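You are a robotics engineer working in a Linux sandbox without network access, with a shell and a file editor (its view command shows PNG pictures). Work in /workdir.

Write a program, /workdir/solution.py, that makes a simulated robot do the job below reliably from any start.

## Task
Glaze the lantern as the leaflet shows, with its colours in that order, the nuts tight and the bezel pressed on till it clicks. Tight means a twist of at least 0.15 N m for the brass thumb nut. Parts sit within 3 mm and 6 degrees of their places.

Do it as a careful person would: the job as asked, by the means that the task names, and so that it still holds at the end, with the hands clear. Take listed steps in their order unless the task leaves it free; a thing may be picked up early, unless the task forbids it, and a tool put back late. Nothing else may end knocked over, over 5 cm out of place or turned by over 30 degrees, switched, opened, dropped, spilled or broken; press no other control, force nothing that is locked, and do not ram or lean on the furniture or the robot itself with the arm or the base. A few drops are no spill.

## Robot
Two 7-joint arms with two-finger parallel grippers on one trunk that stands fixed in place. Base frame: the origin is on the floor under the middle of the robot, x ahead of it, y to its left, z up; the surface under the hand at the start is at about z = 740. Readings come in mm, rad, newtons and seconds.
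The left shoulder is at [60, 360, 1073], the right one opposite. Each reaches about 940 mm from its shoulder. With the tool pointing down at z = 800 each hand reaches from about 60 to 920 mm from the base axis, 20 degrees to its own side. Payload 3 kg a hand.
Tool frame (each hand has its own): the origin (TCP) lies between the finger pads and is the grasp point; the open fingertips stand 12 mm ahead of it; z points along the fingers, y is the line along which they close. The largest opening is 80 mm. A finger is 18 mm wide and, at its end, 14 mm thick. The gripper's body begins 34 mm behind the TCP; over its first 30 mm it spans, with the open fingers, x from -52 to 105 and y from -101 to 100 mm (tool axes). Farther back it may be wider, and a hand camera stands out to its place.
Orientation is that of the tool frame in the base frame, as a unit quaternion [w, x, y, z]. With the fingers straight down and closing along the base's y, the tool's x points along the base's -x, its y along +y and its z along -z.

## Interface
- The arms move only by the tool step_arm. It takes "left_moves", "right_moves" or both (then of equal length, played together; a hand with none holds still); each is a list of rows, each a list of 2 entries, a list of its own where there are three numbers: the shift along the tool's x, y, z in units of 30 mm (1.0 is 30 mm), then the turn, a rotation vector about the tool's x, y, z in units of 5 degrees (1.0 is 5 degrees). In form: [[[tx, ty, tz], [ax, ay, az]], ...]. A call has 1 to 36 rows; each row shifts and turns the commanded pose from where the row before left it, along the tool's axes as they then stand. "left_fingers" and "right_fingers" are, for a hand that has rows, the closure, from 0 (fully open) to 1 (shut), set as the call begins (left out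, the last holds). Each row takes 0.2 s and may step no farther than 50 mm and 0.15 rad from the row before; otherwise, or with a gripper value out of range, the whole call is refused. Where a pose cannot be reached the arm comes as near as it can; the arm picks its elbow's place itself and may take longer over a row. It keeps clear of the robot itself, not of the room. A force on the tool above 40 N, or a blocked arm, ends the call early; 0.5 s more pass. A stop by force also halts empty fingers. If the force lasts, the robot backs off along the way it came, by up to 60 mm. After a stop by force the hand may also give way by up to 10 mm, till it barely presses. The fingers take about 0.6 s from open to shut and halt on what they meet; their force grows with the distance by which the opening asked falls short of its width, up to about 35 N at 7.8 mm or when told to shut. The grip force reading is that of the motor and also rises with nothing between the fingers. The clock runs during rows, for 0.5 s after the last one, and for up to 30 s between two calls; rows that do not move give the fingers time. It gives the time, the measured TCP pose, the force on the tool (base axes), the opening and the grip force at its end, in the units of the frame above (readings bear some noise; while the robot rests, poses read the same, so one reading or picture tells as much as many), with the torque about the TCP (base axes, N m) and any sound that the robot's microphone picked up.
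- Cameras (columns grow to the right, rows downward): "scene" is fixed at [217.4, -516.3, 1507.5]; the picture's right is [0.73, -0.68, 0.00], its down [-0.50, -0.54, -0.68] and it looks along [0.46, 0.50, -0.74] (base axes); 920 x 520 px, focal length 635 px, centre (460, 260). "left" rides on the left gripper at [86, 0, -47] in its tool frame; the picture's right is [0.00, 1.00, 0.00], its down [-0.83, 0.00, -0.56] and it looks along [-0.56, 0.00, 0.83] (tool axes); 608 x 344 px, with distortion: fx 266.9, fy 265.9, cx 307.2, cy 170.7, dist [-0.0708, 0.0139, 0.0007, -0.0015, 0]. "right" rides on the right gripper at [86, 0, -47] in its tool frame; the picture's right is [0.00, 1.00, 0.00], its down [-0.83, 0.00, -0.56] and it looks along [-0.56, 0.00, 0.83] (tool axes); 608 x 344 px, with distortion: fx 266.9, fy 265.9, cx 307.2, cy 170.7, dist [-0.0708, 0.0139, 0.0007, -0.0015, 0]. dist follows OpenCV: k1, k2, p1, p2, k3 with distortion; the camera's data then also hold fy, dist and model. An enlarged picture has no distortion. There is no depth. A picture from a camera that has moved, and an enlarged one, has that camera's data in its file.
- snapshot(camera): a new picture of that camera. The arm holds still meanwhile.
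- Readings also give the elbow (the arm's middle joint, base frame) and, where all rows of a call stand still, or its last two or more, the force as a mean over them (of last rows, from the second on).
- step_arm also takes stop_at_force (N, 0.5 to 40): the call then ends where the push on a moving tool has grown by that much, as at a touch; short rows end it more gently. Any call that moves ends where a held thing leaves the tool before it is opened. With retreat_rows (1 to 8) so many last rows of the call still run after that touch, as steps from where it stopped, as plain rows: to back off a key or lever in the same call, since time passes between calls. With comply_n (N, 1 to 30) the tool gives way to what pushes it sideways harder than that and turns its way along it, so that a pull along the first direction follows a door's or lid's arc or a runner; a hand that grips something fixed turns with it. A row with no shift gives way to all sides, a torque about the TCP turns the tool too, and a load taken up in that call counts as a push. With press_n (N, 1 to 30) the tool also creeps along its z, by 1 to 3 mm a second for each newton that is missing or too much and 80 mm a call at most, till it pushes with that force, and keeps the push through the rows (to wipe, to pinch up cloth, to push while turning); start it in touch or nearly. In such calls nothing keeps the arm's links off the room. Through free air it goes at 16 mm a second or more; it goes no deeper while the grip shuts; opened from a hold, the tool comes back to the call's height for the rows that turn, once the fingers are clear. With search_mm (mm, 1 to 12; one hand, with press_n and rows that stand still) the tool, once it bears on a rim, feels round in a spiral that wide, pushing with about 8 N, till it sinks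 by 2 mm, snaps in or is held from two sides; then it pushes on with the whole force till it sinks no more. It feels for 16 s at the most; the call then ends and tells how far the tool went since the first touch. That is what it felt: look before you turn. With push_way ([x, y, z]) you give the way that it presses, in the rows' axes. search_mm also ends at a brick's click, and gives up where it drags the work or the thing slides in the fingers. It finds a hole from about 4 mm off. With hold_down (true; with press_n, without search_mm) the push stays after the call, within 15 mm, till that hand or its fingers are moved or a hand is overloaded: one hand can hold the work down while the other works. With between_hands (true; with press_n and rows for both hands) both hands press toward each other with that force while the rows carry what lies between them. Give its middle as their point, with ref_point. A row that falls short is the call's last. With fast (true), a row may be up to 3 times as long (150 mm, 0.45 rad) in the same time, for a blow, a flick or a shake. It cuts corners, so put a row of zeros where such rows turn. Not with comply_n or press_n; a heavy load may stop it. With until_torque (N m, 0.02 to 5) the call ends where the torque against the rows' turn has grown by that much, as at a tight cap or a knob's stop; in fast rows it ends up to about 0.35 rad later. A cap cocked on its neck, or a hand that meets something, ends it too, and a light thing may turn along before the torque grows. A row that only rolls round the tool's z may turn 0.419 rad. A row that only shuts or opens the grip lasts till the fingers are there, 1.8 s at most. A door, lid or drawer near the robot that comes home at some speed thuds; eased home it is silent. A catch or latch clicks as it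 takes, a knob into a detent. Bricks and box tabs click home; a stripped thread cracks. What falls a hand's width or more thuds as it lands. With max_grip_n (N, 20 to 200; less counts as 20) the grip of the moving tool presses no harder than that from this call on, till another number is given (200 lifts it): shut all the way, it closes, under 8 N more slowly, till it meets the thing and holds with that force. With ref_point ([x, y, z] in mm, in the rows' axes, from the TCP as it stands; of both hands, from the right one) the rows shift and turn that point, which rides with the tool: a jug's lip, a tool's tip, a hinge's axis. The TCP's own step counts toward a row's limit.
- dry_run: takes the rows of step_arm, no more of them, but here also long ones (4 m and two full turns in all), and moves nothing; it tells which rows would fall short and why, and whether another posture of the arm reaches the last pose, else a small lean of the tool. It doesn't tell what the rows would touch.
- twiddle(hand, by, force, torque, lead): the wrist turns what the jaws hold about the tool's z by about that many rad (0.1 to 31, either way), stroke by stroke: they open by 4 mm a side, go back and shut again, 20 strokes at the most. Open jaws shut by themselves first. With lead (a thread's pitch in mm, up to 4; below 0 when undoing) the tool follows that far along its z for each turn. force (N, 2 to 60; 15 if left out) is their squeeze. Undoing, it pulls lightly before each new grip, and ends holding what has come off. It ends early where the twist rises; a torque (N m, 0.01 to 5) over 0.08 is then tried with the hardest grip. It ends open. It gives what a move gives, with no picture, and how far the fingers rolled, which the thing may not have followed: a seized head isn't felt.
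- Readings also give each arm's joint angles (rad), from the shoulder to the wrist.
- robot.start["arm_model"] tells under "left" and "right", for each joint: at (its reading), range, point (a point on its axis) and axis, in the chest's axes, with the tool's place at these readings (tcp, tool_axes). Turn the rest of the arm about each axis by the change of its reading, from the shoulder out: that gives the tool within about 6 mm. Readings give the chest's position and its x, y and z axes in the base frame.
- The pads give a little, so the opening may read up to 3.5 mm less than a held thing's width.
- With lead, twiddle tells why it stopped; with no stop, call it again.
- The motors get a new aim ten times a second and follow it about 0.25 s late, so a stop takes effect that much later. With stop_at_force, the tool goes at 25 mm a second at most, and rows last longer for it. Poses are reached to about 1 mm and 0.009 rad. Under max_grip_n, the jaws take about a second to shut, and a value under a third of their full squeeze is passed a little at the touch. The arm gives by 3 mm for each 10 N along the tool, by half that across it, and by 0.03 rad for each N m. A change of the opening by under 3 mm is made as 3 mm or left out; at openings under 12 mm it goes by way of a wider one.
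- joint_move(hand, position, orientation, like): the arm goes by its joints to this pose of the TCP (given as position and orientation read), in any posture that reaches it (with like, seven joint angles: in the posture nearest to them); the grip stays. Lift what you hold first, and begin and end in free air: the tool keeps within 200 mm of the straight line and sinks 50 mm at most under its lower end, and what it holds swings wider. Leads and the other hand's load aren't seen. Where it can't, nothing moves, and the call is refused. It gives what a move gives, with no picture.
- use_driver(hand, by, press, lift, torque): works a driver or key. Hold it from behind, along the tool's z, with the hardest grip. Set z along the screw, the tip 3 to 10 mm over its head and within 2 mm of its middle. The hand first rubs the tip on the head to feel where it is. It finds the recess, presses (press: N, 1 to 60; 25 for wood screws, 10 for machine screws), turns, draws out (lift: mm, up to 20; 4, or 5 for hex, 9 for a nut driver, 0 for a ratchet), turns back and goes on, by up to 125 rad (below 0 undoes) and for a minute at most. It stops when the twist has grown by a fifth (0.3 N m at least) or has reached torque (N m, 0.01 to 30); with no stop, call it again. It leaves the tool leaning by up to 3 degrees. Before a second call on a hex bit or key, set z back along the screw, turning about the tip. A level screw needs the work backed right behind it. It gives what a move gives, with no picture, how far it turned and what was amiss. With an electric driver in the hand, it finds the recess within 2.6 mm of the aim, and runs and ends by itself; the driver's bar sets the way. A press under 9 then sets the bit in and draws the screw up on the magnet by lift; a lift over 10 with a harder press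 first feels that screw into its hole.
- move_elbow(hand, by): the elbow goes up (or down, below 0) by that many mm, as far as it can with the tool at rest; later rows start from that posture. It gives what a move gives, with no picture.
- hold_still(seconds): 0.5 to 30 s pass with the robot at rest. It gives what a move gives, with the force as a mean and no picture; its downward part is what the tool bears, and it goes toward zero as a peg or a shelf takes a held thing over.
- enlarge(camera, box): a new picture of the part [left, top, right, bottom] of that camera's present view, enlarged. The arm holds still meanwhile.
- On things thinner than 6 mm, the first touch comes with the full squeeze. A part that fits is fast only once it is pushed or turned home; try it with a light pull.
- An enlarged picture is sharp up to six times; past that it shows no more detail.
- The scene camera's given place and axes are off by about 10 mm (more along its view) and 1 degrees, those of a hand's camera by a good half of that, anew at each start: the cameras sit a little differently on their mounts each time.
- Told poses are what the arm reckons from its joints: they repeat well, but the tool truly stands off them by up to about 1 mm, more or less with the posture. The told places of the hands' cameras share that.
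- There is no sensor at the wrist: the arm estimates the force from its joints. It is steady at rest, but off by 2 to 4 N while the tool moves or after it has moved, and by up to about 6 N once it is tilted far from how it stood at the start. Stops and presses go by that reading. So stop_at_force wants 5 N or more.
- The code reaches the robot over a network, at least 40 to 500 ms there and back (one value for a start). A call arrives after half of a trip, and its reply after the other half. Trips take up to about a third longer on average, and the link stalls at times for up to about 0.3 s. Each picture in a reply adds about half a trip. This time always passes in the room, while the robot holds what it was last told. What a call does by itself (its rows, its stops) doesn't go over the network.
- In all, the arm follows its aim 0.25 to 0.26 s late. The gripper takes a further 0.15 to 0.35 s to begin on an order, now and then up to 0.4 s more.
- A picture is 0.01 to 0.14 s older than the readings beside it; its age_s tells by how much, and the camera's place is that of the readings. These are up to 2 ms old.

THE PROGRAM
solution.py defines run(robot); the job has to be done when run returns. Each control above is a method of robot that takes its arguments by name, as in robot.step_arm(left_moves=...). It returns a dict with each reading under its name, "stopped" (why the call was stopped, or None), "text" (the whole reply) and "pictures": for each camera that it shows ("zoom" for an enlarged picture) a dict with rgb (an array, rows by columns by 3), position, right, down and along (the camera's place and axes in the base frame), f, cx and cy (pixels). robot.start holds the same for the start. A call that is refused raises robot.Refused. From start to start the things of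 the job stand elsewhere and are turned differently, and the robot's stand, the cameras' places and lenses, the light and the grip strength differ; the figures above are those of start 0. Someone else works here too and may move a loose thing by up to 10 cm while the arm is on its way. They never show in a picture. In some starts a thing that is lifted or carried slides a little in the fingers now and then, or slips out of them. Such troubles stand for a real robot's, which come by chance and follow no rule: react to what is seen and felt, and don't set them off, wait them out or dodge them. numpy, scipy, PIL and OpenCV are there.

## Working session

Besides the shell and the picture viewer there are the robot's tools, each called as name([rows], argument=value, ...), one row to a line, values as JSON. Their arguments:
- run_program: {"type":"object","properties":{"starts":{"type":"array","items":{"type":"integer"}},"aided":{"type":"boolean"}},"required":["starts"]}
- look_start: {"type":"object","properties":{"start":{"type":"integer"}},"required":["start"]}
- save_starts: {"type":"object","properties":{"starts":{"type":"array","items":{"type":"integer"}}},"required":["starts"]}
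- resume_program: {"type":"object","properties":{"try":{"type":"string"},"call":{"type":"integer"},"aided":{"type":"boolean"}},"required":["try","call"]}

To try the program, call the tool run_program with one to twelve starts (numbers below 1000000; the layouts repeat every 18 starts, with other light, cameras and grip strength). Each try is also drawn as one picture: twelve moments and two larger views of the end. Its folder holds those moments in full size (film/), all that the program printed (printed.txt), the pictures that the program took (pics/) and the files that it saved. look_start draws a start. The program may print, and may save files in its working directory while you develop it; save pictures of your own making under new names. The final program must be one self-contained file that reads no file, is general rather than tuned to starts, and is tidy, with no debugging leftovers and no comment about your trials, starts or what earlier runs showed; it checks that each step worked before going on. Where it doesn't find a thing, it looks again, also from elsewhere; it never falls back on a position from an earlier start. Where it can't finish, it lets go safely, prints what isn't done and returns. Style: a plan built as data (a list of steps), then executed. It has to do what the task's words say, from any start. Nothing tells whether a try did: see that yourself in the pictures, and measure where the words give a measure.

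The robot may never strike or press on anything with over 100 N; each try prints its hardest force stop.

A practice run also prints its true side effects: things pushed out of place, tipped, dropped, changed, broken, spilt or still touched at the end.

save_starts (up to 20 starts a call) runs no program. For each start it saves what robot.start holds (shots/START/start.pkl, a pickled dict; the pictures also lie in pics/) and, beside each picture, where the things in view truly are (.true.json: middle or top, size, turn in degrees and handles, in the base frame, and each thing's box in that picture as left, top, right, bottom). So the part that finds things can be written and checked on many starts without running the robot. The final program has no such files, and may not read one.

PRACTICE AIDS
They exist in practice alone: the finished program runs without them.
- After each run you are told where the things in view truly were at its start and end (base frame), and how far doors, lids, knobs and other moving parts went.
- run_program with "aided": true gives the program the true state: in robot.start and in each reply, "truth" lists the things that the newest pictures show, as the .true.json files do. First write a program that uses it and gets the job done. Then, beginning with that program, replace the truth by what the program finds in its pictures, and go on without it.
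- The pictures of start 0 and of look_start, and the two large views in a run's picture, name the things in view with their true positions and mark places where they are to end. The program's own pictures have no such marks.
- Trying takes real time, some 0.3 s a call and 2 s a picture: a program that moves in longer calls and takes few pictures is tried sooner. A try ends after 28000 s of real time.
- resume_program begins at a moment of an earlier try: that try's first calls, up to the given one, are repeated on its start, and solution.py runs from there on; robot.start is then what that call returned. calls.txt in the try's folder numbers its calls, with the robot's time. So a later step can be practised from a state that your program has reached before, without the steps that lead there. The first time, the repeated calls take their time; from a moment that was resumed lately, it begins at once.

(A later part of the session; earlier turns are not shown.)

```bash
cd /workdir; ls; ls dev runs; cat dev/build.sh; wc -l dev/s*.py dev/trace.py; cat dev/s0_head.py dev/s1_geom.py dev/s2_kit.py
```

```text
dev
pics
runs
shots
solution.py
start0
dev:
ba0.py
base.py
build.sh
cal009.pkl
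core0.py
dbg.py
e1.py
e10.py
e11.py
e2.py
e3.py
e4.py
e5.py
e6.py
e7.py
e8.py
e9.py
ids.py
kin.py
layout.py
lg.sh
m1.py
m2.py
meas.py
mont.py
off.py
old
ortho.py
p1.py
s0_head.py
s1_geom.py
s2_kit.py
s3_see.py
s4_arm.py
s5_grasp.py
s6_job.py
t1.py
t2.py
t3.py
t4.py
trace.py

runs:
002_start0
003_start0
004_start0
005_start0
006_start0
007_start0
008_start0
009_start0
009_start11
009_start13
009_start2
009_start5
009_start8
010_start0
011_start0
011_start1
011_start10
011_start11
011_start12
011_start2
011_start3
011_start4
011_start5
011_start6
011_start7
011_start8
012_start0
013_start0
#!/bin/bash
# build.sh final | build.sh dev [STOP] [state.pkl]
cd /workdir; cat dev/s[0-9]_*.py > solution.py
if [ "$1" != final ]; then cat dev/trace.py >> solution.py; echo "STOP = ${2:-99}" >> solution.py
if [ -n "$3" ]; then python3 -c "
import pickle;b=open('$3','rb').read();print('STATE = pickle.loads(%r)'%b);import sys;print('resume at call',pickle.loads(b)['call'],file=sys.stderr)" >> solution.py; else echo "STATE = None" >> solution.py; fi; fi
python3 -c "import solution" && wc -l solution.py
    5 dev/s0_head.py
   98 dev/s1_geom.py
  102 dev/s2_kit.py
  256 dev/s3_see.py
  144 dev/s4_arm.py
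  120 dev/s5_grasp.py
  354 dev/s6_job.py
   99 dev/trace.py
 1178 total
"""Glazes the lantern: candle, chimney, six panes, six friezes, roof, three nuts, roundel and bezel.

The hand cameras find the parts by fitting models to edges. For each step of PLAN a grasp is chosen that fits both
at the part and at its seat; the part is measured over its seat by both cameras, lowered by feel, and checked there.
"""
import itertools
from dataclasses import dataclass, field

import cv2
import numpy as np
from scipy.ndimage import map_coordinates
from scipy.spatial import ConvexHull
from scipy.spatial.transform import Rotation


class Trouble(Exception):
    """A step could not be done."""


# ---------------------------------------------------------------- geometry
# A pose is a 4 x 4 matrix. Lengths are in mm, angles in degrees.

def pose(place=(0, 0, 0), turn=(0, 0, 0)):
    result = np.eye(4)
    result[:3, :3] = Rotation.from_rotvec(turn, degrees=True).as_matrix()
    result[:3, 3] = place
    return result


def spin(angle):
    return pose(turn=(0, 0, angle))


def shifted(frame, by):
    return pose(by) @ frame


def raised(frame, by):
    return shifted(frame, (0, 0, by))


def inverse(frame):
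    return np.linalg.inv(frame)


def carry(frame, points):
    return np.asarray(points) @ frame[:3, :3].T + frame[:3, 3]


def turn_of(frame):
    return Rotation.from_matrix(frame[:3, :3]).as_rotvec(degrees=True)


def heading(frame):
    """The turn about the vertical, read from the y axis."""
    return np.degrees(np.arctan2(-frame[0, 1], frame[1, 1]))


def wrap(angle, period=360):
    return (angle + period / 2) % period - period / 2


def distance(a, b):
    return np.linalg.norm(a[:3, 3] - b[:3, 3])


def attitude(yaw, tilt=0, place=(0, 0, 0)):
    """A tool pose with the fingers down, then tilted toward the direction yaw."""
    return pose(place, (0, 0, yaw)) @ pose(turn=(0, 180 - tilt, 0))


def polar(radius, angle, z=0):
    return np.array([radius * np.cos(np.radians(angle)), radius * np.sin(np.radians(angle)), z])


def ring(radius, z, corners=36, first=0):
    return np.array([polar(radius, first + 360 * i / corners, z) for i in range(corners)])


def lathe(*profile, corners=36, first=0):
    return np.vstack([ring(radius, z, corners, first) for radius, z in profile])


def block(xs, ys, zs):
    return np.array(list(itertools.product(xs, ys, zs)), float)



class Solid:
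    """A convex body."""

    def __init__(self, corners):
        self.corners = corners
        self.planes = np.unique(ConvexHull(corners).equations.round(5), axis=0)

    def crossing(self, origins, directions, margin=0):
        """How far rays run till they enter and leave the body; a ray that misses it enters at infinity."""
        speed = directions @ self.planes[:, :3].T
        speed = np.where(np.abs(speed) < 1e-9, 1e-9, speed)
        run = (margin - origins @ self.planes[:, :3].T - self.planes[:, 3]) / speed
        enter, leave = np.where(speed < 0, run, -np.inf).max(-1), np.where(speed > 0, run, np.inf).min(-1)
        return np.where(enter < leave, enter, np.inf), leave


# ---------------------------------------------------------------- the kit
# Each thing has its origin in the middle of its underside, z up.

POST_RING, FACE_RING = 70.0, 60.6
FLOOR, CUP_RIM, POST_TOP, STUD_TIP = 14.0, 23.0, 116.0, 126.5
PANE_TOP, ROOF_TOP = FLOOR + 70, POST_TOP + 3
NUT_PERCH = 6
STUDS, PLAIN_POSTS = (30, 150, 270), (90, 210, 330)

# A tint is a mix of red, green and blue in which a thing stands out from what lies behind it.
BRASS, RED, GREEN, BLUE = (.8, 0, -1.3), (1, -1, 0), (-.5, 1, -.5), (-1, 0, 1)
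MINT, WHITE, DARK = (-1.5, 1.5, 0), (-.5, 0, 1), (0, -1, 0)


@dataclass
class Hold:
    """One way to hold a thing: the fingertips reach down to tip, or at least to highest."""
    width: float
    tip: float
    highest: float
    yaws: tuple = (0,)
    shifts: tuple = (0,)
    drop: float = 6
    play: float = 9
    release: float = 8


@dataclass(eq=False)
class Kind:
    """Shape, look and holds of a thing. Rims are edges within its outline, each with a tint of its own."""
    name: str
    bodies: list
    tint: tuple = DARK
    holds: list = ()
    rims: list = ()
    symmetry: float = 0
    rests: float = 0

    def __post_init__(self):
        self.solids = [Solid(corners) for corners in self.bodies]


@dataclass(eq=False)
class Thing:
    kind: Kind
    pose: np.ndarray
    fitted: bool = False

    def corners(self):
        return carry(self.pose, np.vstack(self.kind.bodies))

    def middle(self):
        return self.corners().mean(0)


def hexagon(*profile):
    return lathe(*profile, corners=6, first=30)


def plate(name, height, tint):
    holds = [Hold(3, height - 14, height - 11, (90,), (0, -6, 6, -12, 12, -18, 18), 25),
             Hold(60, height - 9, height - 7, drop=62, play=6)]
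    return Kind(name, [block((-1.5, 1.5), (-30, 30), (0, height))], tint, holds, symmetry=180)


def posts():
    for angle in STUDS + PLAIN_POSTS:
        foot = polar(POST_RING, angle)
        yield lathe((4.5, FLOOR), (4.5, POST_TOP), corners=12) + foot
        for side in (120, -120):
            groove = np.vstack([block((0, 10.4), (-3.4, 3.4), (FLOOR,)), block((0, 10.4), (-4.25, 4.25), (POST_TOP,))])
            yield carry(pose(foot, (0, 0, angle + side)), groove)


STUD_SET = Kind("studs", [lathe((3, POST_TOP), (3, STUD_TIP - 1), (2.1, STUD_TIP), corners=12) + polar(POST_RING, angle)
                          for angle in STUDS], BRASS)
HOLE_SET = Kind("holes", [], rims=[(ring(3.5, 3, 12) + polar(POST_RING, angle), DARK) for angle in STUDS])
FRAME = Kind("frame", [hexagon((89.3, 0), (89.3, 7)), hexagon((84, 0), (84, FLOOR)), *posts(), *STUD_SET.bodies],
             BRASS, symmetry=120)
CANDLE = Kind("candle", [lathe((18, 0), (18, 74), (16.5, 75.5))], WHITE, [Hold(36, 60, 64)])
CHIMNEY = Kind("chimney", [lathe((25.5, 0), (25.5, 94.5))], MINT, [Hold(51, 79, 83)], [(ring(25.5, 94.5), MINT)])
ORANGE_PANE, GREEN_PANE = plate("orange pane", 70, RED), plate("green pane", 70, GREEN)
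BLUE_PANE, FRIEZE = plate("blue pane", 70, BLUE), plate("frieze", 30, WHITE)
ROOF = Kind("roof", [hexagon((87.4, 0), (87.4, 3)), hexagon((56, 3), (31, 21)), lathe((25.5, 20), (25.5, 38))], MINT,
            [Hold(51, 25, 30, tuple(range(0, 120, 15)), drop=2)], HOLE_SET.rims, symmetry=120)
NUT = Kind("nut", [lathe((11, 0), (11, 14), (9.5, 16))], BRASS, [Hold(22, 3.5, 6, play=6, release=5.5)])
ROUNDEL = Kind("roundel", [lathe((22.5, 0), (22.5, 4.3))], RED, [Hold(45, .5, 2, drop=8)], rests=18)
BEZEL = Kind("bezel", [lathe((29.6, 0), (29.6, 19.3))], BRASS, [Hold(59, 5, 10, drop=0, play=8)])
PARTS = {ROOF: 1, ORANGE_PANE: 2, GREEN_PANE: 2, BLUE_PANE: 2, CANDLE: 1, FRIEZE: 6, BEZEL: 1, ROUNDEL: 1, NUT: 3,
         CHIMNEY: 1}

# The board, and the room behind it where the leaflet leans, in the axes of the frame as it first stands.
SURROUNDINGS = Kind("surroundings", [block((-900, 900), (-900, 900), (-300, 0)),
                                     np.vstack([block((126, 400), (-240, 240), (0,)), block((245, 400), (-240, 240), (255,))])])
FINGER = Kind("finger", [block((-9, 9), (0, 14.5), (-5, 12.3)),
                         np.vstack([block((-9, 9), (0, 14.5), (-5,)), block((-11, 11), (0, 26), (-22, -36))])])
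HAND = Kind("hand", [np.vstack([block((-19, 19), (-101, 101), (-34,)), block((-32, 32), (-101, 101), (-110,))]),
                     block((-52, -30), (-16, 16), (-81, -45)), block((19, 112), (-12, 12), (-83, -49))])
HOLDER = Kind("holder", [block((-10, 10), (22 * way, 41 * way), (0, 14)) for way in (-1, 1)])
SHUT_PADS = Kind("pads", [], rims=[(block((9,), (-9.4, 9.4), (-6, 9.6)), DARK)])
```

```bash
cd /workdir; cat dev/s3_see.py dev/s4_arm.py
```

```text
# ---------------------------------------------------------------- seeing
# A thing is measured by laying the outline of its model on the edges in one or more pictures.

MARK_SPACING, MARK_ERROR = 4, .4
FAINT, CLEAR = 3, 10
RECOGNISED, SEEN = .4, .25
TILE = 44


@dataclass(eq=False)
class Offset:
    """How far a camera truly is from where it is told to be, in its own axes."""
    pose: np.ndarray = field(default_factory=pose)


def camera_pose(picture):
    axes = np.column_stack([picture[key] for key in ("right", "down", "along", "position")])
    return np.vstack([axes, (0, 0, 0, 1)])


class View:
    """An undistorted picture from a hand. The mount is shared by all its pictures, the slack is this one's own."""

    def __init__(self, picture, mount, fingers):
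        self.image = cv2.GaussianBlur(picture["rgb"].astype(np.float32), (0, 0), .8)
        self.size = np.array(self.image.shape[1::-1])
        self.told, self.mount, self.slack = camera_pose(picture), mount, Offset()
        self.focal, self.centre = picture["f"], np.array([picture["cx"], picture["cy"]]) - .5
        self.fingers, self.tinted = fingers, {}

    def camera(self):
        return self.told @ self.mount.pose @ self.slack.pose

    def pixels(self, local):
        return self.centre + self.focal * local[..., :2] / local[..., 2:]

    def rays(self, pixels):
        return np.c_[(pixels - self.centre) / self.focal, np.ones(len(pixels))] @ self.camera()[:3, :3].T

    def shows(self, pixels, border=4):
        return np.all((pixels > border) & (pixels < self.size - 1 - border), axis=-1)

    def scale(self, point):
        """Pixels per mm at this point."""
        return self.focal / max(carry(inverse(self.camera()), point)[2], 30)

    def shade(self, tint, pixels):
        if tint not in self.tinted:
            self.tinted[tint] = self.image @ np.float32(tint)
        x, y = np.rint(np.clip(pixels, 0, self.size - 1)).astype(int).T
        return self.tinted[tint][y, x].T


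@dataclass
class Marks:
    """Points on the edges of a thing: in its axes, in the picture, and the outward direction there."""
    points: np.ndarray
    pixels: np.ndarray
    normals: np.ndarray
    tints: np.ndarray
    weights: np.ndarray
    solids: np.ndarray

    def only(self, chosen):
        return Marks(*(values[chosen] for values in vars(self).values()))

    def __len__(self):
        return len(self.points)


def outline(view, thing, most=None):
    """Marks all round the solids and rims of the thing, as far as they lie within the picture."""
    into_view = inverse(view.camera()) @ thing.pose
    loops = [(corners, thing.kind.tint, index) for index, corners in enumerate(thing.kind.bodies)]
    parts = [[np.empty((0, *width))] for width in ((3,), (2,), (2,), (3,), (), ())]
    for corners, tint, index in (loops + [(corners, tint, -1) for corners, tint in thing.kind.rims])[:most]:
        local = carry(into_view, corners)
        if local[:, 2].min() < 15:
            continue
        pixels = view.pixels(local)
        first = cv2.convexHull(pixels.astype(np.float32), returnPoints=False)[:, 0]
        second = np.roll(first, -1)
        sides = pixels[second] - pixels[first]
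        lengths = np.hypot(*sides.T)
        ends = np.cumsum(lengths)
        along = np.arange(MARK_SPACING / 2, ends[-1], MARK_SPACING)
        side = np.searchsorted(ends, along)
        share = ((ends[side] - along) / lengths[side])[:, None]
        points = share * corners[first[side]] + (1 - share) * corners[second[side]]
        values = (points, view.pixels(carry(into_view, points)), sides[side, ::-1] * (1, -1) / lengths[side, None],
                  np.tile(tint, (len(side), 1)), np.bincount(side)[side] ** -.5, np.full(len(side), index))
        for part, value in zip(parts, values):
            part.append(value)
    marks = Marks(*map(np.concatenate, parts))
    return marks.only(view.shows(marks.pixels))


def visible(view, thing, scene):
    """The marks that nothing hides and that have something else than the thing itself behind them."""
    marks = outline(view, thing)
    camera, on_rim = view.camera(), marks.solids < 0
    depths = carry(inverse(camera) @ thing.pose, marks.points)[:, 2]
    rays = view.rays(marks.pixels + np.where(on_rim, 0, 2.5)[:, None] * marks.normals)
    nearest, own = np.full(len(marks), np.inf), np.zeros(len(marks), bool)
    for other in {thing, *scene, *view.fingers}:
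        back = inverse(other.pose)
        origin, directions = carry(back, camera[:3, 3]), rays @ back[:3, :3].T
        for index, solid in enumerate(other.kind.solids):
            enter, leave = solid.crossing(origin, directions, 1.5 * (other.kind is FINGER))
            nearer = (enter < nearest) & (leave > 0) & ~((other is thing) & (marks.solids == index))
            nearest, own = np.where(nearer, enter, nearest), np.where(nearer, other is thing, own)
    return marks.only((nearest > depths - 1.5) & (on_rim | ~own))


def best_shift(view, marks, tint, reach):
    """The shift in the picture, up to reach pixels, that lays the marks best on edges; and how well, up to 1."""
    marks = marks.only(np.linspace(0, len(marks) - 1, min(len(marks), 60)).astype(int))
    step = max(1.5, reach / 12)
    offsets = np.arange(-reach, reach + step / 2, step)
    shifts = np.stack(np.meshgrid(offsets, offsets), -1).reshape(-1, 2)
    inner, outer = (view.shade(tint, marks.pixels + shifts[:, None] + way * step * marks.normals) for way in (-1, 1))
    scores = np.tanh((inner - outer) / (2 * CLEAR)).mean(1)
    best = np.argmax(scores - .03 * np.hypot(*shifts.T) / reach)
    return shifts[best], scores[best]


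def edges(view, marks, span, shift=np.zeros(2)):
    """How many pixels outside each mark its edge lies, and how clear that edge is, from 0 to 1."""
    steps = np.arange(-np.ceil(span) - 1, np.ceil(span) + 1.1, .5)
    x, y = np.moveaxis((marks.pixels + shift)[:, None] + steps[:, None] * marks.normals[:, None], -1, 0)
    profile = sum(map_coordinates(view.image[..., i], [y, x], order=1, mode="nearest") * marks.tints[:, i, None]
                  for i in range(3))
    fall = profile[:, :-2] - profile[:, 2:]
    best = (fall * np.exp(-.5 * (steps[1:-1] / span) ** 2))[:, 1:-1].argmax(1) + 1
    before, peak, after = (fall[np.arange(len(marks)), best + i] for i in (-1, 0, 1))
    found = (peak > FAINT) & (peak >= before) & (peak >= after)
    out = steps[best + 1] + .25 * (after - before) / np.maximum(2 * peak - before - after, 1e-6)
    return found * (out + marks.normals @ shift), found * np.minimum(peak / CLEAR, 1)


def support(views, thing, scene, within=.8):
    """The share of the thing's visible outline that lies on edges."""
    total, count = 0, 0
    for view in views:
        marks, span = visible(view, thing, scene), max(1.5, within * view.scale(thing.pose[:3, 3]))
        out, clear = edges(view, marks, span)
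        total, count = total + clear[np.abs(out) <= span].sum(), count + len(marks)
    return total / max(count, 12)


def as_is(item, spread):
    """The belief that the item is where it is now, give or take three lengths and three angles."""
    return {item: (item.pose, np.maximum(spread, 1e-3))}


def equations(view, thing, scene, items, reach, span):
    """For each mark: how it moves with the items, how far it has to move (mm), and its weight."""
    marks, scale = visible(view, thing, scene), view.scale(thing.pose[:3, 3])
    shift = best_shift(view, marks, thing.kind.tint, reach * scale)[0] if reach and len(marks) else np.zeros(2)
    out, clear = edges(view, marks, max(2.5, span * scale), shift)
    into_view = inverse(view.camera()) @ thing.pose
    local = carry(into_view, marks.points)
    across = np.c_[marks.normals, -(marks.normals * local[:, :2]).sum(1) / local[:, 2]]
    own = across @ into_view[:3, :3]
    slopes = np.zeros((len(marks), len(items), 6))
    for index, item in enumerate(items):
        if item is thing:
            slopes[:, index] = np.c_[own, np.radians(np.cross(marks.points, own))]
        elif item in (view.mount, view.slack):
            slopes[:, index] = -np.c_[across, np.radians(np.cross(local, across))]
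    return slopes.reshape(len(marks), 6 * len(items)), out * local[:, 2] / view.focal, clear * marks.weights


def fit(sightings, beliefs, scene, reach=0, spans=(4, 3, 2, 1.2, 1)):
    """Moves the items of the beliefs till each (view, thing) agrees. Outlines may at first be off by reach mm."""
    items = list(beliefs)
    firmness = np.concatenate([beliefs[item][1] for item in items]) ** -2.0
    for span in spans:
        slopes, misses, weights = map(np.concatenate, zip(*(equations(view, thing, scene, items, reach, span)
                                                            for view, thing in sightings)))
        strays = [inverse(beliefs[item][0]) @ item.pose for item in items]
        stray = np.concatenate([np.r_[off[:3, 3], turn_of(off)] for off in strays])
        left, reach = np.zeros(len(misses)), 0
        for _ in range(10):
            trust = weights / MARK_ERROR ** 2 / (1 + (3 * left / span) ** 2) ** 2
            step = np.linalg.solve(slopes.T @ (slopes * trust[:, None]) + np.diag(firmness),
                                   slopes.T @ (trust * misses) - firmness * stray)
            left = misses - slopes @ step
        for item, move in zip(items, step.reshape(-1, 6)):
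            item.pose = item.pose @ pose(move[:3], move[3:])


def standing(thing, shift=10, turn=10, rise=.5):
    """The belief that the thing stands upright about where it is now."""
    return as_is(thing, (shift, shift, rise, 0, 0, turn if thing.kind.symmetry else 0))


def guesses(view, kind, level, places):
    """Upright things of the kind that the view may show near the places, the likeliest first."""
    found, eye = [], view.camera()[:3, 3]
    for x, y in places:
        tries = []
        for yaw in {0: [0], 120: range(0, 60, 5), 180: range(0, 180, 10)}[kind.symmetry]:
            thing = Thing(kind, pose((x, y, level + kind.rests), (0, 0, yaw)))
            middle = carry(thing.pose, kind.bodies[0].mean(0))
            pixel = view.pixels(carry(inverse(view.camera()), middle))
            if not view.shows(pixel, -20):
                break
            marks = outline(view, thing, 1)
            if len(marks) < 10:
                break
            shift, score = best_shift(view, marks, kind.tint, .6 * TILE * view.scale(middle))
            ray = view.rays(pixel + shift[None])[0]
            thing.pose = shifted(thing.pose, eye + ray * (middle[2] - eye[2]) / ray[2] - middle)
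            tries.append((score, thing))
        found += sorted(tries, key=lambda entry: -entry[0])[:1]
    return [thing for score, thing in sorted(found, key=lambda entry: -entry[0]) if score > .25]


def tiles(low, high):
    return list(itertools.product(*(np.arange(low[i], high[i], TILE) for i in (0, 1))))


def turn_to_match(views, thing, detail, scene):
    """Of the two ways in which a hexagon with three studs or holes can stand, takes the one that the views show."""
    others = [other for other in scene if other is not thing]
    thing.pose = max((thing.pose @ spin(turn) for turn in (0, 60)),
                     key=lambda way: support(views, Thing(detail, way), others, 1))
    thing.pose = thing.pose @ spin(wrap(heading(thing.pose), 120) - heading(thing.pose))


def apart(a, b):
    """Whether two things can both stand where they are."""
    ends = [np.sort(np.abs(np.vstack(thing.kind.bodies)).max(0)[:2]) for thing in (a, b)]
    return np.hypot(*(a.pose - b.pose)[:2, 3]) > .8 * sum(max(narrow, .6 * wide) for narrow, wide in ends)


def recognise(views, kind, count, level, places, scene):
    """Up to so many upright things of the kind that the views agree on and that the scene does not hold yet."""
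    known = [thing for thing in scene if thing.kind in PARTS or thing.kind is FRAME]
    rated = []
    for view in views:
        fresh = []
        for thing in guesses(view, kind, level, places):
            if len(fresh) < count + 3 and all(apart(thing, other) for other in known + fresh):
                fresh.append(thing)
        for thing in fresh:
            fit([(each, thing) for each in views], standing(thing), scene, spans=(5, 4, 3, 2))
            rated.append((support(views, thing, scene), thing))
    found = []
    for share, thing in sorted(rated, key=lambda entry: -entry[0]):
        if share > RECOGNISED and len(found) < count and all(apart(thing, other) for other in known + found):
            found.append(thing)
    return found


# ---------------------------------------------------------------- the arms

FINGERTIP = 12.3
EASY_STRETCH, FULL_STRETCH = 692, 713
ROW_SHIFT, ROW_TURN, ROWS_A_CALL = 45, 8, 36


def skin(xs, ys, zs, step=5):
    """Points on the faces of a box."""
    axes = [np.linspace(low, high, int(np.ceil(abs(high - low) / step)) + 1) for low, high in (xs, ys, zs)]
    points = block(*axes)
    return points[np.any([np.isin(points[:, i], ends) for i, ends in enumerate((xs, ys, zs))], axis=0)]


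def hand_body():
    body = skin((-19, 19), (-101, 101), (-110, -34))
    body[:, 0] *= 1 + (-34 - body[:, 2]) / 110
    return np.vstack([body[body[:, 2] > -110], skin((-52, -30), (-16, 16), (-81, -45)),
                      skin((76, 112), (-12, 12), (-83, -49)), lathe((44, -110), (44, -140), (50, -170), corners=48)])


def finger_skin():
    points = skin((-9, 9), (0, 14.5), (-34, FINGERTIP), 4)
    points[:, 1] *= np.interp(points[:, 2], (-22, -5), (1.7, 1))
    return points


HAND_BODY, FINGER_SKIN = hand_body(), finger_skin()


def hand_points(gap):
    one = FINGER_SKIN + (0, gap / 2, 0)
    return np.vstack([HAND_BODY, one, one * (1, -1, 1)])


class Arm:
    def __init__(self, robot, side):
        self.robot, self.side = robot, side
        self.outward = 1 if side == "left" else -1
        self.shoulder = np.add(robot.start["arm_model"][side]["point"][0], robot.start["chest position"])
        self.read(robot.start)
        self.aim = self.pose
        self.lens = robot.start["pictures"][side]
        self.eye, self.mount = inverse(self.pose) @ camera_pose(self.lens), Offset()

    def read(self, reply):
        w, x, y, z = reply[self.side + "_orientation"]
        self.pose = pose(reply[self.side + "_position"], Rotation.from_quat([x, y, z, w]).as_rotvec(degrees=True))
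        self.gap = reply[self.side + "_finger_gap"]
        self.torque = np.array(reply[self.side + "_wrist_torque"])
        self.reply = reply

    def fingers(self):
        return [Thing(FINGER, self.pose @ spin(side) @ pose((0, self.gap / 2, 0))) for side in (0, 180)]

    def look(self, points=None, margin=12):
        """A picture of all that the camera sees, or a closer one of the points."""
        size = np.array(self.lens["rgb"].shape[1::-1])
        low, high = np.zeros(2), size
        if points is not None:
            local = carry(inverse(self.pose @ self.eye @ self.mount.pose), points)
            flat = np.clip(local[:, :2] / np.maximum(local[:, 2:], 15), -1.3, 1.3)
            flat *= 1 + self.lens["dist"][0] * (flat ** 2).sum(1, keepdims=True)
            pixels = flat * self.lens["f"] + (self.lens["cx"], self.lens["cy"])
            half = size / 2 * np.clip(max((np.ptp(pixels, axis=0) + 2 * margin) / size), 1 / 5, 1)
            middle = np.clip((pixels.min(0) + pixels.max(0)) / 2, half, size - half)
            low, high = middle - half, middle + half
        reply = self.robot.enlarge(camera=self.side, box=np.rint([*low, *high]).astype(int).tolist())
        return View(reply["pictures"]["zoom"], self.mount, self.fingers())

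    def viewpoint(self, target, yaw, tilt, away):
        """The tool pose at which the camera looks at the target from so far away."""
        tool = attitude(yaw, tilt)
        return shifted(tool, target - carry(tool @ self.eye, (0, 0, away)))

    def bearing(self, place):
        x, y, _ = place - self.shoulder
        return np.degrees(np.arctan2(y, x))

    def stretch(self, tool):
        """How far the wrist is from the shoulder at this tool pose."""
        x, y, z = (tool[:3, 3] - self.shoulder) @ tool[:3, :3]
        return np.hypot(np.hypot(x, y) - 88, z - 207)

    def easy_yaw(self, tool):
        return self.bearing(tool[:3, 3]) - 45 * self.outward

    def twist(self, tool):
        """How far the last joint is from the middle of its range at this tool pose."""
        return wrap(heading(tool) - self.easy_yaw(tool))

    def strain(self, tool):
        """What a pose costs the arm; infinite where it is out of reach."""
        stretch, twist = self.stretch(tool), abs(self.twist(tool))
        if stretch > FULL_STRETCH or twist > 150:
            return np.inf
        return .5 * max(0, stretch - EASY_STRETCH) + .015 * twist + .1 * max(0, twist - 120)

    def within_reach(self, tool, stretch=FULL_STRETCH):
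        while self.stretch(tool) > stretch:
            tool = shifted(tool, polar(-3, self.bearing(tool[:3, 3])))
        return tool

    def line(self, start, end, step=ROW_SHIFT):
        """Poses along a straight line, with the wrist turning the way round that its last joint allows."""
        yaw0, yaw1 = (self.easy_yaw(tool) + self.twist(tool) for tool in (start, end))
        first = spin(-yaw0) @ pose(turn=turn_of(start))
        lean = turn_of(inverse(first) @ spin(-yaw1) @ end)
        rows = np.ceil(max(1e-6, distance(start, end) / step, (np.linalg.norm(lean) + abs(yaw1 - yaw0)) / ROW_TURN))
        return [pose((1 - t) * start[:3, 3] + t * end[:3, 3], (0, 0, (1 - t) * yaw0 + t * yaw1))
                @ first @ pose(turn=t * lean) for t in np.arange(1, rows + 1) / rows]

    def route(self, start, end, height):
        """Up to the given height, across and down again."""
        over_start, over_end = (raised(tool, max(0, height - tool[2, 3])) for tool in (start, end))
        across = [self.within_reach(tool) for tool in self.line(over_start, over_end, ROW_SHIFT - 8)]
        way = [start]
        for tool in [over_start] + across + [end]:
            if not np.allclose(tool, way[-1]):
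                way += self.line(way[-1], tool)
        return way[1:]

    def follow(self, way, gap=None, **guards):
        """Runs along the poses and tells whether the hand got to the last one."""
        if gap is not None:
            guards[self.side + "_fingers"] = float(np.clip(1 - gap / 80, 0, 1))
        for first in range(0, len(way), ROWS_A_CALL):
            part = way[first:first + ROWS_A_CALL]
            steps = [inverse(a) @ b for a, b in zip([self.aim] + part, part)]
            rows = [[(step[:3, 3] / 30).tolist(), (turn_of(step) / 5).tolist()] for step in steps]
            self.read(self.robot.step_arm(**{self.side + "_moves": rows}, **guards))
            ended = not self.reply["stopped"] and distance(self.pose, part[-1]) < 6
            self.aim = part[-1] if ended else self.pose
            if not ended:
                return False
        return True

    def move(self, tool, step=ROW_SHIFT, **options):
        return self.follow(self.line(self.aim, tool, step), **options)

    def grip(self, gap):
        self.follow([self.aim], gap)
```

```bash
cd /workdir; cat dev/s5_grasp.py dev/trace.py
```

```text
# ---------------------------------------------------------------- choosing a grasp

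ROOM = 1.8
TILTS = range(-45, 50, 5)
STROKE_STEP, LONGEST_STROKE = 5, 150


class Obstacles:
    def __init__(self, things):
        self.solids = [Solid(carry(thing.pose, corners)) for thing in things for corners in thing.kind.bodies]
        self.low = np.array([solid.corners.min(0) for solid in self.solids]) - ROOM
        self.high = np.array([solid.corners.max(0) for solid in self.solids]) + ROOM
        self.low[:, 2] = -np.inf

    def lift(self, points):
        """How far the points must rise to be clear of everything, and to stay so on their way up."""
        need = 0.0
        for i in np.flatnonzero(np.all((self.low < points.max(0)) & (self.high > points.min(0)), axis=1)):
            near = points[points[:, 2] < self.high[i, 2] - need]
            near = near[np.all((near > self.low[i]) & (near < self.high[i]), axis=1)]
            enter, leave = self.solids[i].crossing(near, np.array([0, 0, 1]), ROOM)
            need = leave[enter < np.inf].max(initial=need)
        return need


def grasp_pose(hold, yaw, tilt, shift):
    """The tool in the axes of the thing. A tilted hand holds with the lower corner of its pads."""
    on_pad = (float(np.clip(tilt / 6, -5, 5)), 0, FINGERTIP)
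    return attitude(yaw, tilt, polar(shift, yaw, hold.tip)) @ inverse(pose(on_pad))


@dataclass
class Stance:
    """One of the equal turns of a thing, with what it costs the hand to hold it so."""
    cost: float = np.inf
    turn: float = 0
    lift: float = 0
    stroke: float = 0


@dataclass
class Transfer:
    """How one thing gets from where it stands to its seat."""
    cost: float
    arm: Arm
    thing: Thing
    hold: Hold
    grasp: np.ndarray
    picking: Stance
    placing: Stance

    def pick_pose(self):
        return self.thing.pose @ spin(self.picking.turn) @ self.grasp


def best_stance(arm, grasp, place, symmetry, rise, hand, obstacles, allowed):
    """The cheapest way to hold a thing at the place, if the hand may stay higher by the allowed lift."""
    best = Stance()
    tools = {turn: place @ spin(turn) @ grasp for turn in range(0, 360, symmetry or 15)}
    strains = {turn: max(arm.strain(tool), arm.strain(raised(tool, rise))) for turn, tool in tools.items()}
    for turn in sorted(tools, key=strains.get):
        if strains[turn] >= best.cost:
            break
        lift = obstacles.lift(carry(tools[turn], hand))
        if lift <= allowed and strains[turn] + 2 * lift < best.cost:
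            best = Stance(strains[turn] + 2 * lift, turn, lift)
    return best


def best_stroke(arm, grasp, place, hand, obstacles):
    """The stance from which the hand can turn the thing at the place farthest clockwise."""
    best, strains = Stance(), []
    for turn in range(-180, 360, STROKE_STEP):
        tool = place @ spin(turn) @ grasp
        strain = max(arm.strain(tool), arm.strain(raised(tool, 20)))
        free = strain < np.inf and obstacles.lift(carry(tool, hand)) == 0
        strains = strains + [strain] if free else []
        for count in range(7, min(len(strains), LONGEST_STROKE // STROKE_STEP + 1) + 1):
            stroke = STROKE_STEP * (count - 1)
            cost = max(strains[-count:]) + 2000 / stroke
            if cost < best.cost:
                best = Stance(cost, turn, 0, stroke)
    return best


def best_transfer(arms, things, seat, entry, scene):
    """The easiest way to bring one of the things to the seat, or None."""
    kind, best = things[0].kind, None
    around = {thing: Obstacles([other for other in scene if other is not thing]) for thing in things}
    lantern = Obstacles([other for other in scene if other not in things])
    ways = [(.25 * abs(tilt) + .2 * abs(shift), hold, yaw, tilt, shift)
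            for hold in kind.holds for yaw in hold.yaws for tilt in TILTS for shift in hold.shifts]
    for (cost, hold, *way), arm in itertools.product(sorted(ways, key=lambda way: way[0]), arms):
        if best and cost >= best.cost:
            break
        wide, narrow = hand_points(hold.width + 2 * hold.play), hand_points(hold.width + hold.release)
        low_grasp = grasp_pose(hold, *way)

        def placing_with(grasp):
            if kind is NUT:
                return best_stroke(arm, grasp, raised(seat, NUT_PERCH), narrow, lantern)
            return best_stance(arm, grasp, seat, kind.symmetry, entry + 20, narrow, lantern, hold.drop)

        if kind is not NUT and placing_with(raised(low_grasp, hold.highest - hold.tip)).cost == np.inf:
            continue
        placings = {}
        for thing in things:
            picking = best_stance(arm, low_grasp, thing.pose, kind.symmetry, 100, wide, around[thing],
                                  hold.highest - hold.tip)
            if picking.cost == np.inf:
                continue
            grasp = raised(low_grasp, picking.lift)
            if picking.lift not in placings:
                placings[picking.lift] = placing_with(grasp)
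            placing = placings[picking.lift]
            if cost + picking.cost + placing.cost < (best.cost if best else np.inf):
                best = Transfer(cost + picking.cost + placing.cost, arm, thing, hold, grasp, picking, placing)
    return best



# ======== development tracing
import sys, time, pickle, os, traceback
T0 = time.time(); LOG = None; JOB = None; NPIC = [0]; CALLS = [0]; TRUTH = [[]]; LASTT = [0]
def say(*a): print(f'{LASTT[0]:4.0f}', *a, file=LOG, flush=True)
def six(T): return np.r_[T[:3, 3], turn_of(T)]
def fmt(v, n=1): return '[' + ' '.join(f'{x:.{n}f}' for x in np.ravel(v)) + ']'
class Spy:
    def __init__(s, r): s.r = r; s.start = r.start; s.Refused = r.Refused
    def __getattr__(s, name):
        def call(**kw):
            r = getattr(s.r, name)(**kw); CALLS[0] += 1; LASTT[0] = r.get('t', LASTT[0])
            if name == 'enlarge': TRUTH[0] = r.get('truth') or []
            h = [l for l in r['text'].split('\n') if l.startswith('heard')]
            if h: say('   HEARD', h)
            return r
        return call
def wrapm(cls, name):
    def deco(f):
        old = getattr(cls, name); setattr(cls, name, lambda s, *a, **k: f(old, s, *a, **k))
    return deco
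@wrapm(Arm, 'follow')
def _(old, s, way, gap=None, **g):
    ok = old(s, way, gap, **g); r = s.reply; e = six(inverse(way[-1]) @ s.pose)
    tag = 'F' if 'stop_at_force' in g else 'T' if 'until_torque' in g else 'g' if gap is not None and len(way) == 1 else 'm'
    say(f'   .{tag}', s.side[0], len(way), 'ok' if ok else 'NO', fmt(s.pose[:3, 3]), f'y{heading(s.pose):.0f}', 'e', fmt(s.pose[:3, 3] - way[-1][:3, 3]), f'{np.linalg.norm(e[3:]):.1f}', 'F', fmt(r[s.side + '_wrist_force'], 0), f'Tz {s.torque[2]:.2f} gap {s.gap}', (r['stopped'] or '')[:90].replace('stopped in ', ''))
    return ok
@wrapm(Arm, 'look')
def _(old, s, *a, **k):
    real = s.robot.enlarge; got = {}
    class Once:
        def enlarge(_, **kw): got.update(real(**kw)); return got
    keep, s.robot = s.robot, Once(); v = old(s, *a, **k); s.robot = keep
    NPIC[0] += 1; v.n = NPIC[0]; pic = dict(got['pictures']['zoom']); rgb = pic.pop('rgb')
    cv2.imwrite(f'v{v.n:03d}.png', rgb[:, :, ::-1])
    pic.update(side=s.side, tool=s.pose, gap=s.gap, mount=s.mount.pose, truth=TRUTH[0], scene=dump_scene(JOB), other=(JOB.other(s).pose, JOB.other(s).gap))
    pickle.dump(pic, open(f'v{v.n:03d}.pkl', 'wb')); return v
def dump_scene(j): return [(t.kind.name, t.pose.copy(), t.fitted) for t in j.scene]
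NAMES = {'candle': 'battery candle', 'chimney': 'glass chimney', 'frieze': 'leaded frieze', 'roof': 'lantern roof', 'roundel': 'red glass roundel'}
def vs_truth(t, truth=None):
    n = NAMES.get(t.kind.name, t.kind.name.replace(' ', ' lantern ')); c = [x for x in truth or TRUTH[0] if x['name'] == n]
    if not c: return ''
    mid = carry(t.pose, [0, 0, {'candle': 45, 'chimney': 47.3, 'frieze': 15, 'roof': 19, 'roundel': 2.1}.get(t.kind.name, 35)])
    x = min(c, key=lambda x: np.linalg.norm(x['centre'] - mid)); return 'true-est ' + fmt(x['centre'] - mid) + (f" tilt {x['tilt']}" if x.get('tilt') else '')
_support = support
def support(views, thing, scene, *a):
    s = _support(views, thing, scene, *a)
    if hasattr(views[0], 'n') and not QUIET[0]: say('   sup', thing.kind.name, [v.n for v in views], f'{s:.2f}')
    return s
QUIET = [0]
_recognise = recognise
def recognise(views, kind, *a):
    QUIET[0] = 1; t0 = time.time(); found = _recognise(views, kind, *a); QUIET[0] = 0
    say(' found', kind.name, f'{time.time() - t0:.0f}s', *[fmt(t.pose[:2, 3] - JOB.frame.pose[:2, 3], 0) + f'{wrap(heading(t.pose), t.kind.symmetry or 1):.0f}/{_support(views, t, JOB.scene):.2f}' for t in found]); return found
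@wrapm(Job, 'calibrate')
def _(old, s):
    old(s); say('CAL', fmt(six(s.frame.pose), 2), 'L', fmt(six(s.left.mount.pose), 2), 'R', fmt(six(s.right.mount.pose), 2))
@wrapm(Job, 'choose')
def _(old, s, step, later):
    b = old(s, step, later); tilt = np.degrees(np.arctan2(-b.grasp[2, 0], -b.grasp[2, 2]))
    say(f'== {len(PLAN) - len(later) - 1} {step.kind.name} {heading(step.seat):.0f} {b.arm.side} cost {b.cost:.0f} w{b.hold.width} tilt {tilt:.0f} drop {b.placing.lift:.1f} stroke {b.placing.stroke} from', fmt((b.thing.pose - s.frame.pose)[:2, 3], 0), f'call {CALLS[0]} wall {time.time() - T0:.0f}'); return b
@wrapm(Job, 'pick')
def _(old, s, b):
    before = b.thing.pose
    try: old(s, b)
    finally: say(' pick d', fmt(six(inverse(before) @ b.thing.pose)), vs_truth(b.thing))
@wrapm(Job, 'inspect')
def _(old, s, arm, thing, base, belief):
    a, b = thing.pose, base.pose; r = old(s, arm, thing, base, belief)
    say(' hover' if s.held is not None else ' check', f'v{NPIC[0]} sup {r:.2f} d', fmt(six(inverse(a) @ thing.pose)), 'base d', fmt(six(inverse(b) @ base.pose)[[0, 1, 2, 5]]), 'at', fmt(np.r_[base.pose[:3, 3], heading(base.pose)]), vs_truth(thing)); return r
@wrapm(Job, 'find_again')
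def _(old, s, arm, thing): say(' LOST', sys.exc_info()[1]); old(s, arm, thing)
@wrapm(Job, 'do')
def _(old, s, step, later):
    pickle.dump(dict(call=CALLS[0], npic=NPIC[0], done=len(PLAN) - len(later) - 1, scene=dump_scene(s), level=s.level, arms=[dict(aim=a.aim, mount=a.mount.pose, eye=a.eye, shoulder=a.shoulder, lens={k: v for k, v in a.lens.items() if k != 'rgb'}) for a in s.arms]), open(f'state{len(PLAN) - len(later) - 1:02d}.pkl', 'wb'))
    if len(PLAN) - len(later) - 1 >= STOP: raise Trouble('dev stop')
    old(s, step, later)
@wrapm(Job, '__init__')
def _(old, s, robot):
    global JOB; JOB = s; old(s, robot)
@wrapm(Job, 'survey')
def _(old, s):
    if not STATE: return old(s)
    K = {k.name: k for k in globals().values() if isinstance(k, Kind)}
    s.scene = [Thing(K[n], p, f) for n, p, f in STATE['scene']]; s.frame = s.scene[0]; s.level = STATE['level']
    for a, d in zip(s.arms, STATE['arms']): a.aim, a.mount.pose, a.eye, a.shoulder = d['aim'], d['mount'], d['eye'], d['shoulder']
_run = run; FULL = list(PLAN)
def run(robot):
    global LOG; LOG = open('log.txt', 'w')
    if STATE:
        robot.start = dict(robot.start); CALLS[0] = STATE['call']; NPIC[0] = STATE['npic']
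        if 'left_position' not in robot.start: robot.start = robot.hold_still(seconds=.5); CALLS[0] += 1
        robot.start['arm_model'] = {s: dict(point=[[60, y, 0]]) for s, y in (('left', 360), ('right', -360))}; robot.start['chest position'] = [0, 0, 1073]
        robot.start['pictures'] = {s: dict(d['lens'], rgb=np.zeros((344, 608, 3))) for s, d in zip(('left', 'right'), STATE['arms'])}
        old = Job.do; Job.do = lambda s, step, later: old(s, step, later) if len(PLAN) - len(later) - 1 >= STATE['done'] else None
    try: _run(Spy(robot))
    except Exception: say(traceback.format_exc()); raise
    say('END', f'wall {time.time() - T0:.0f}')
```

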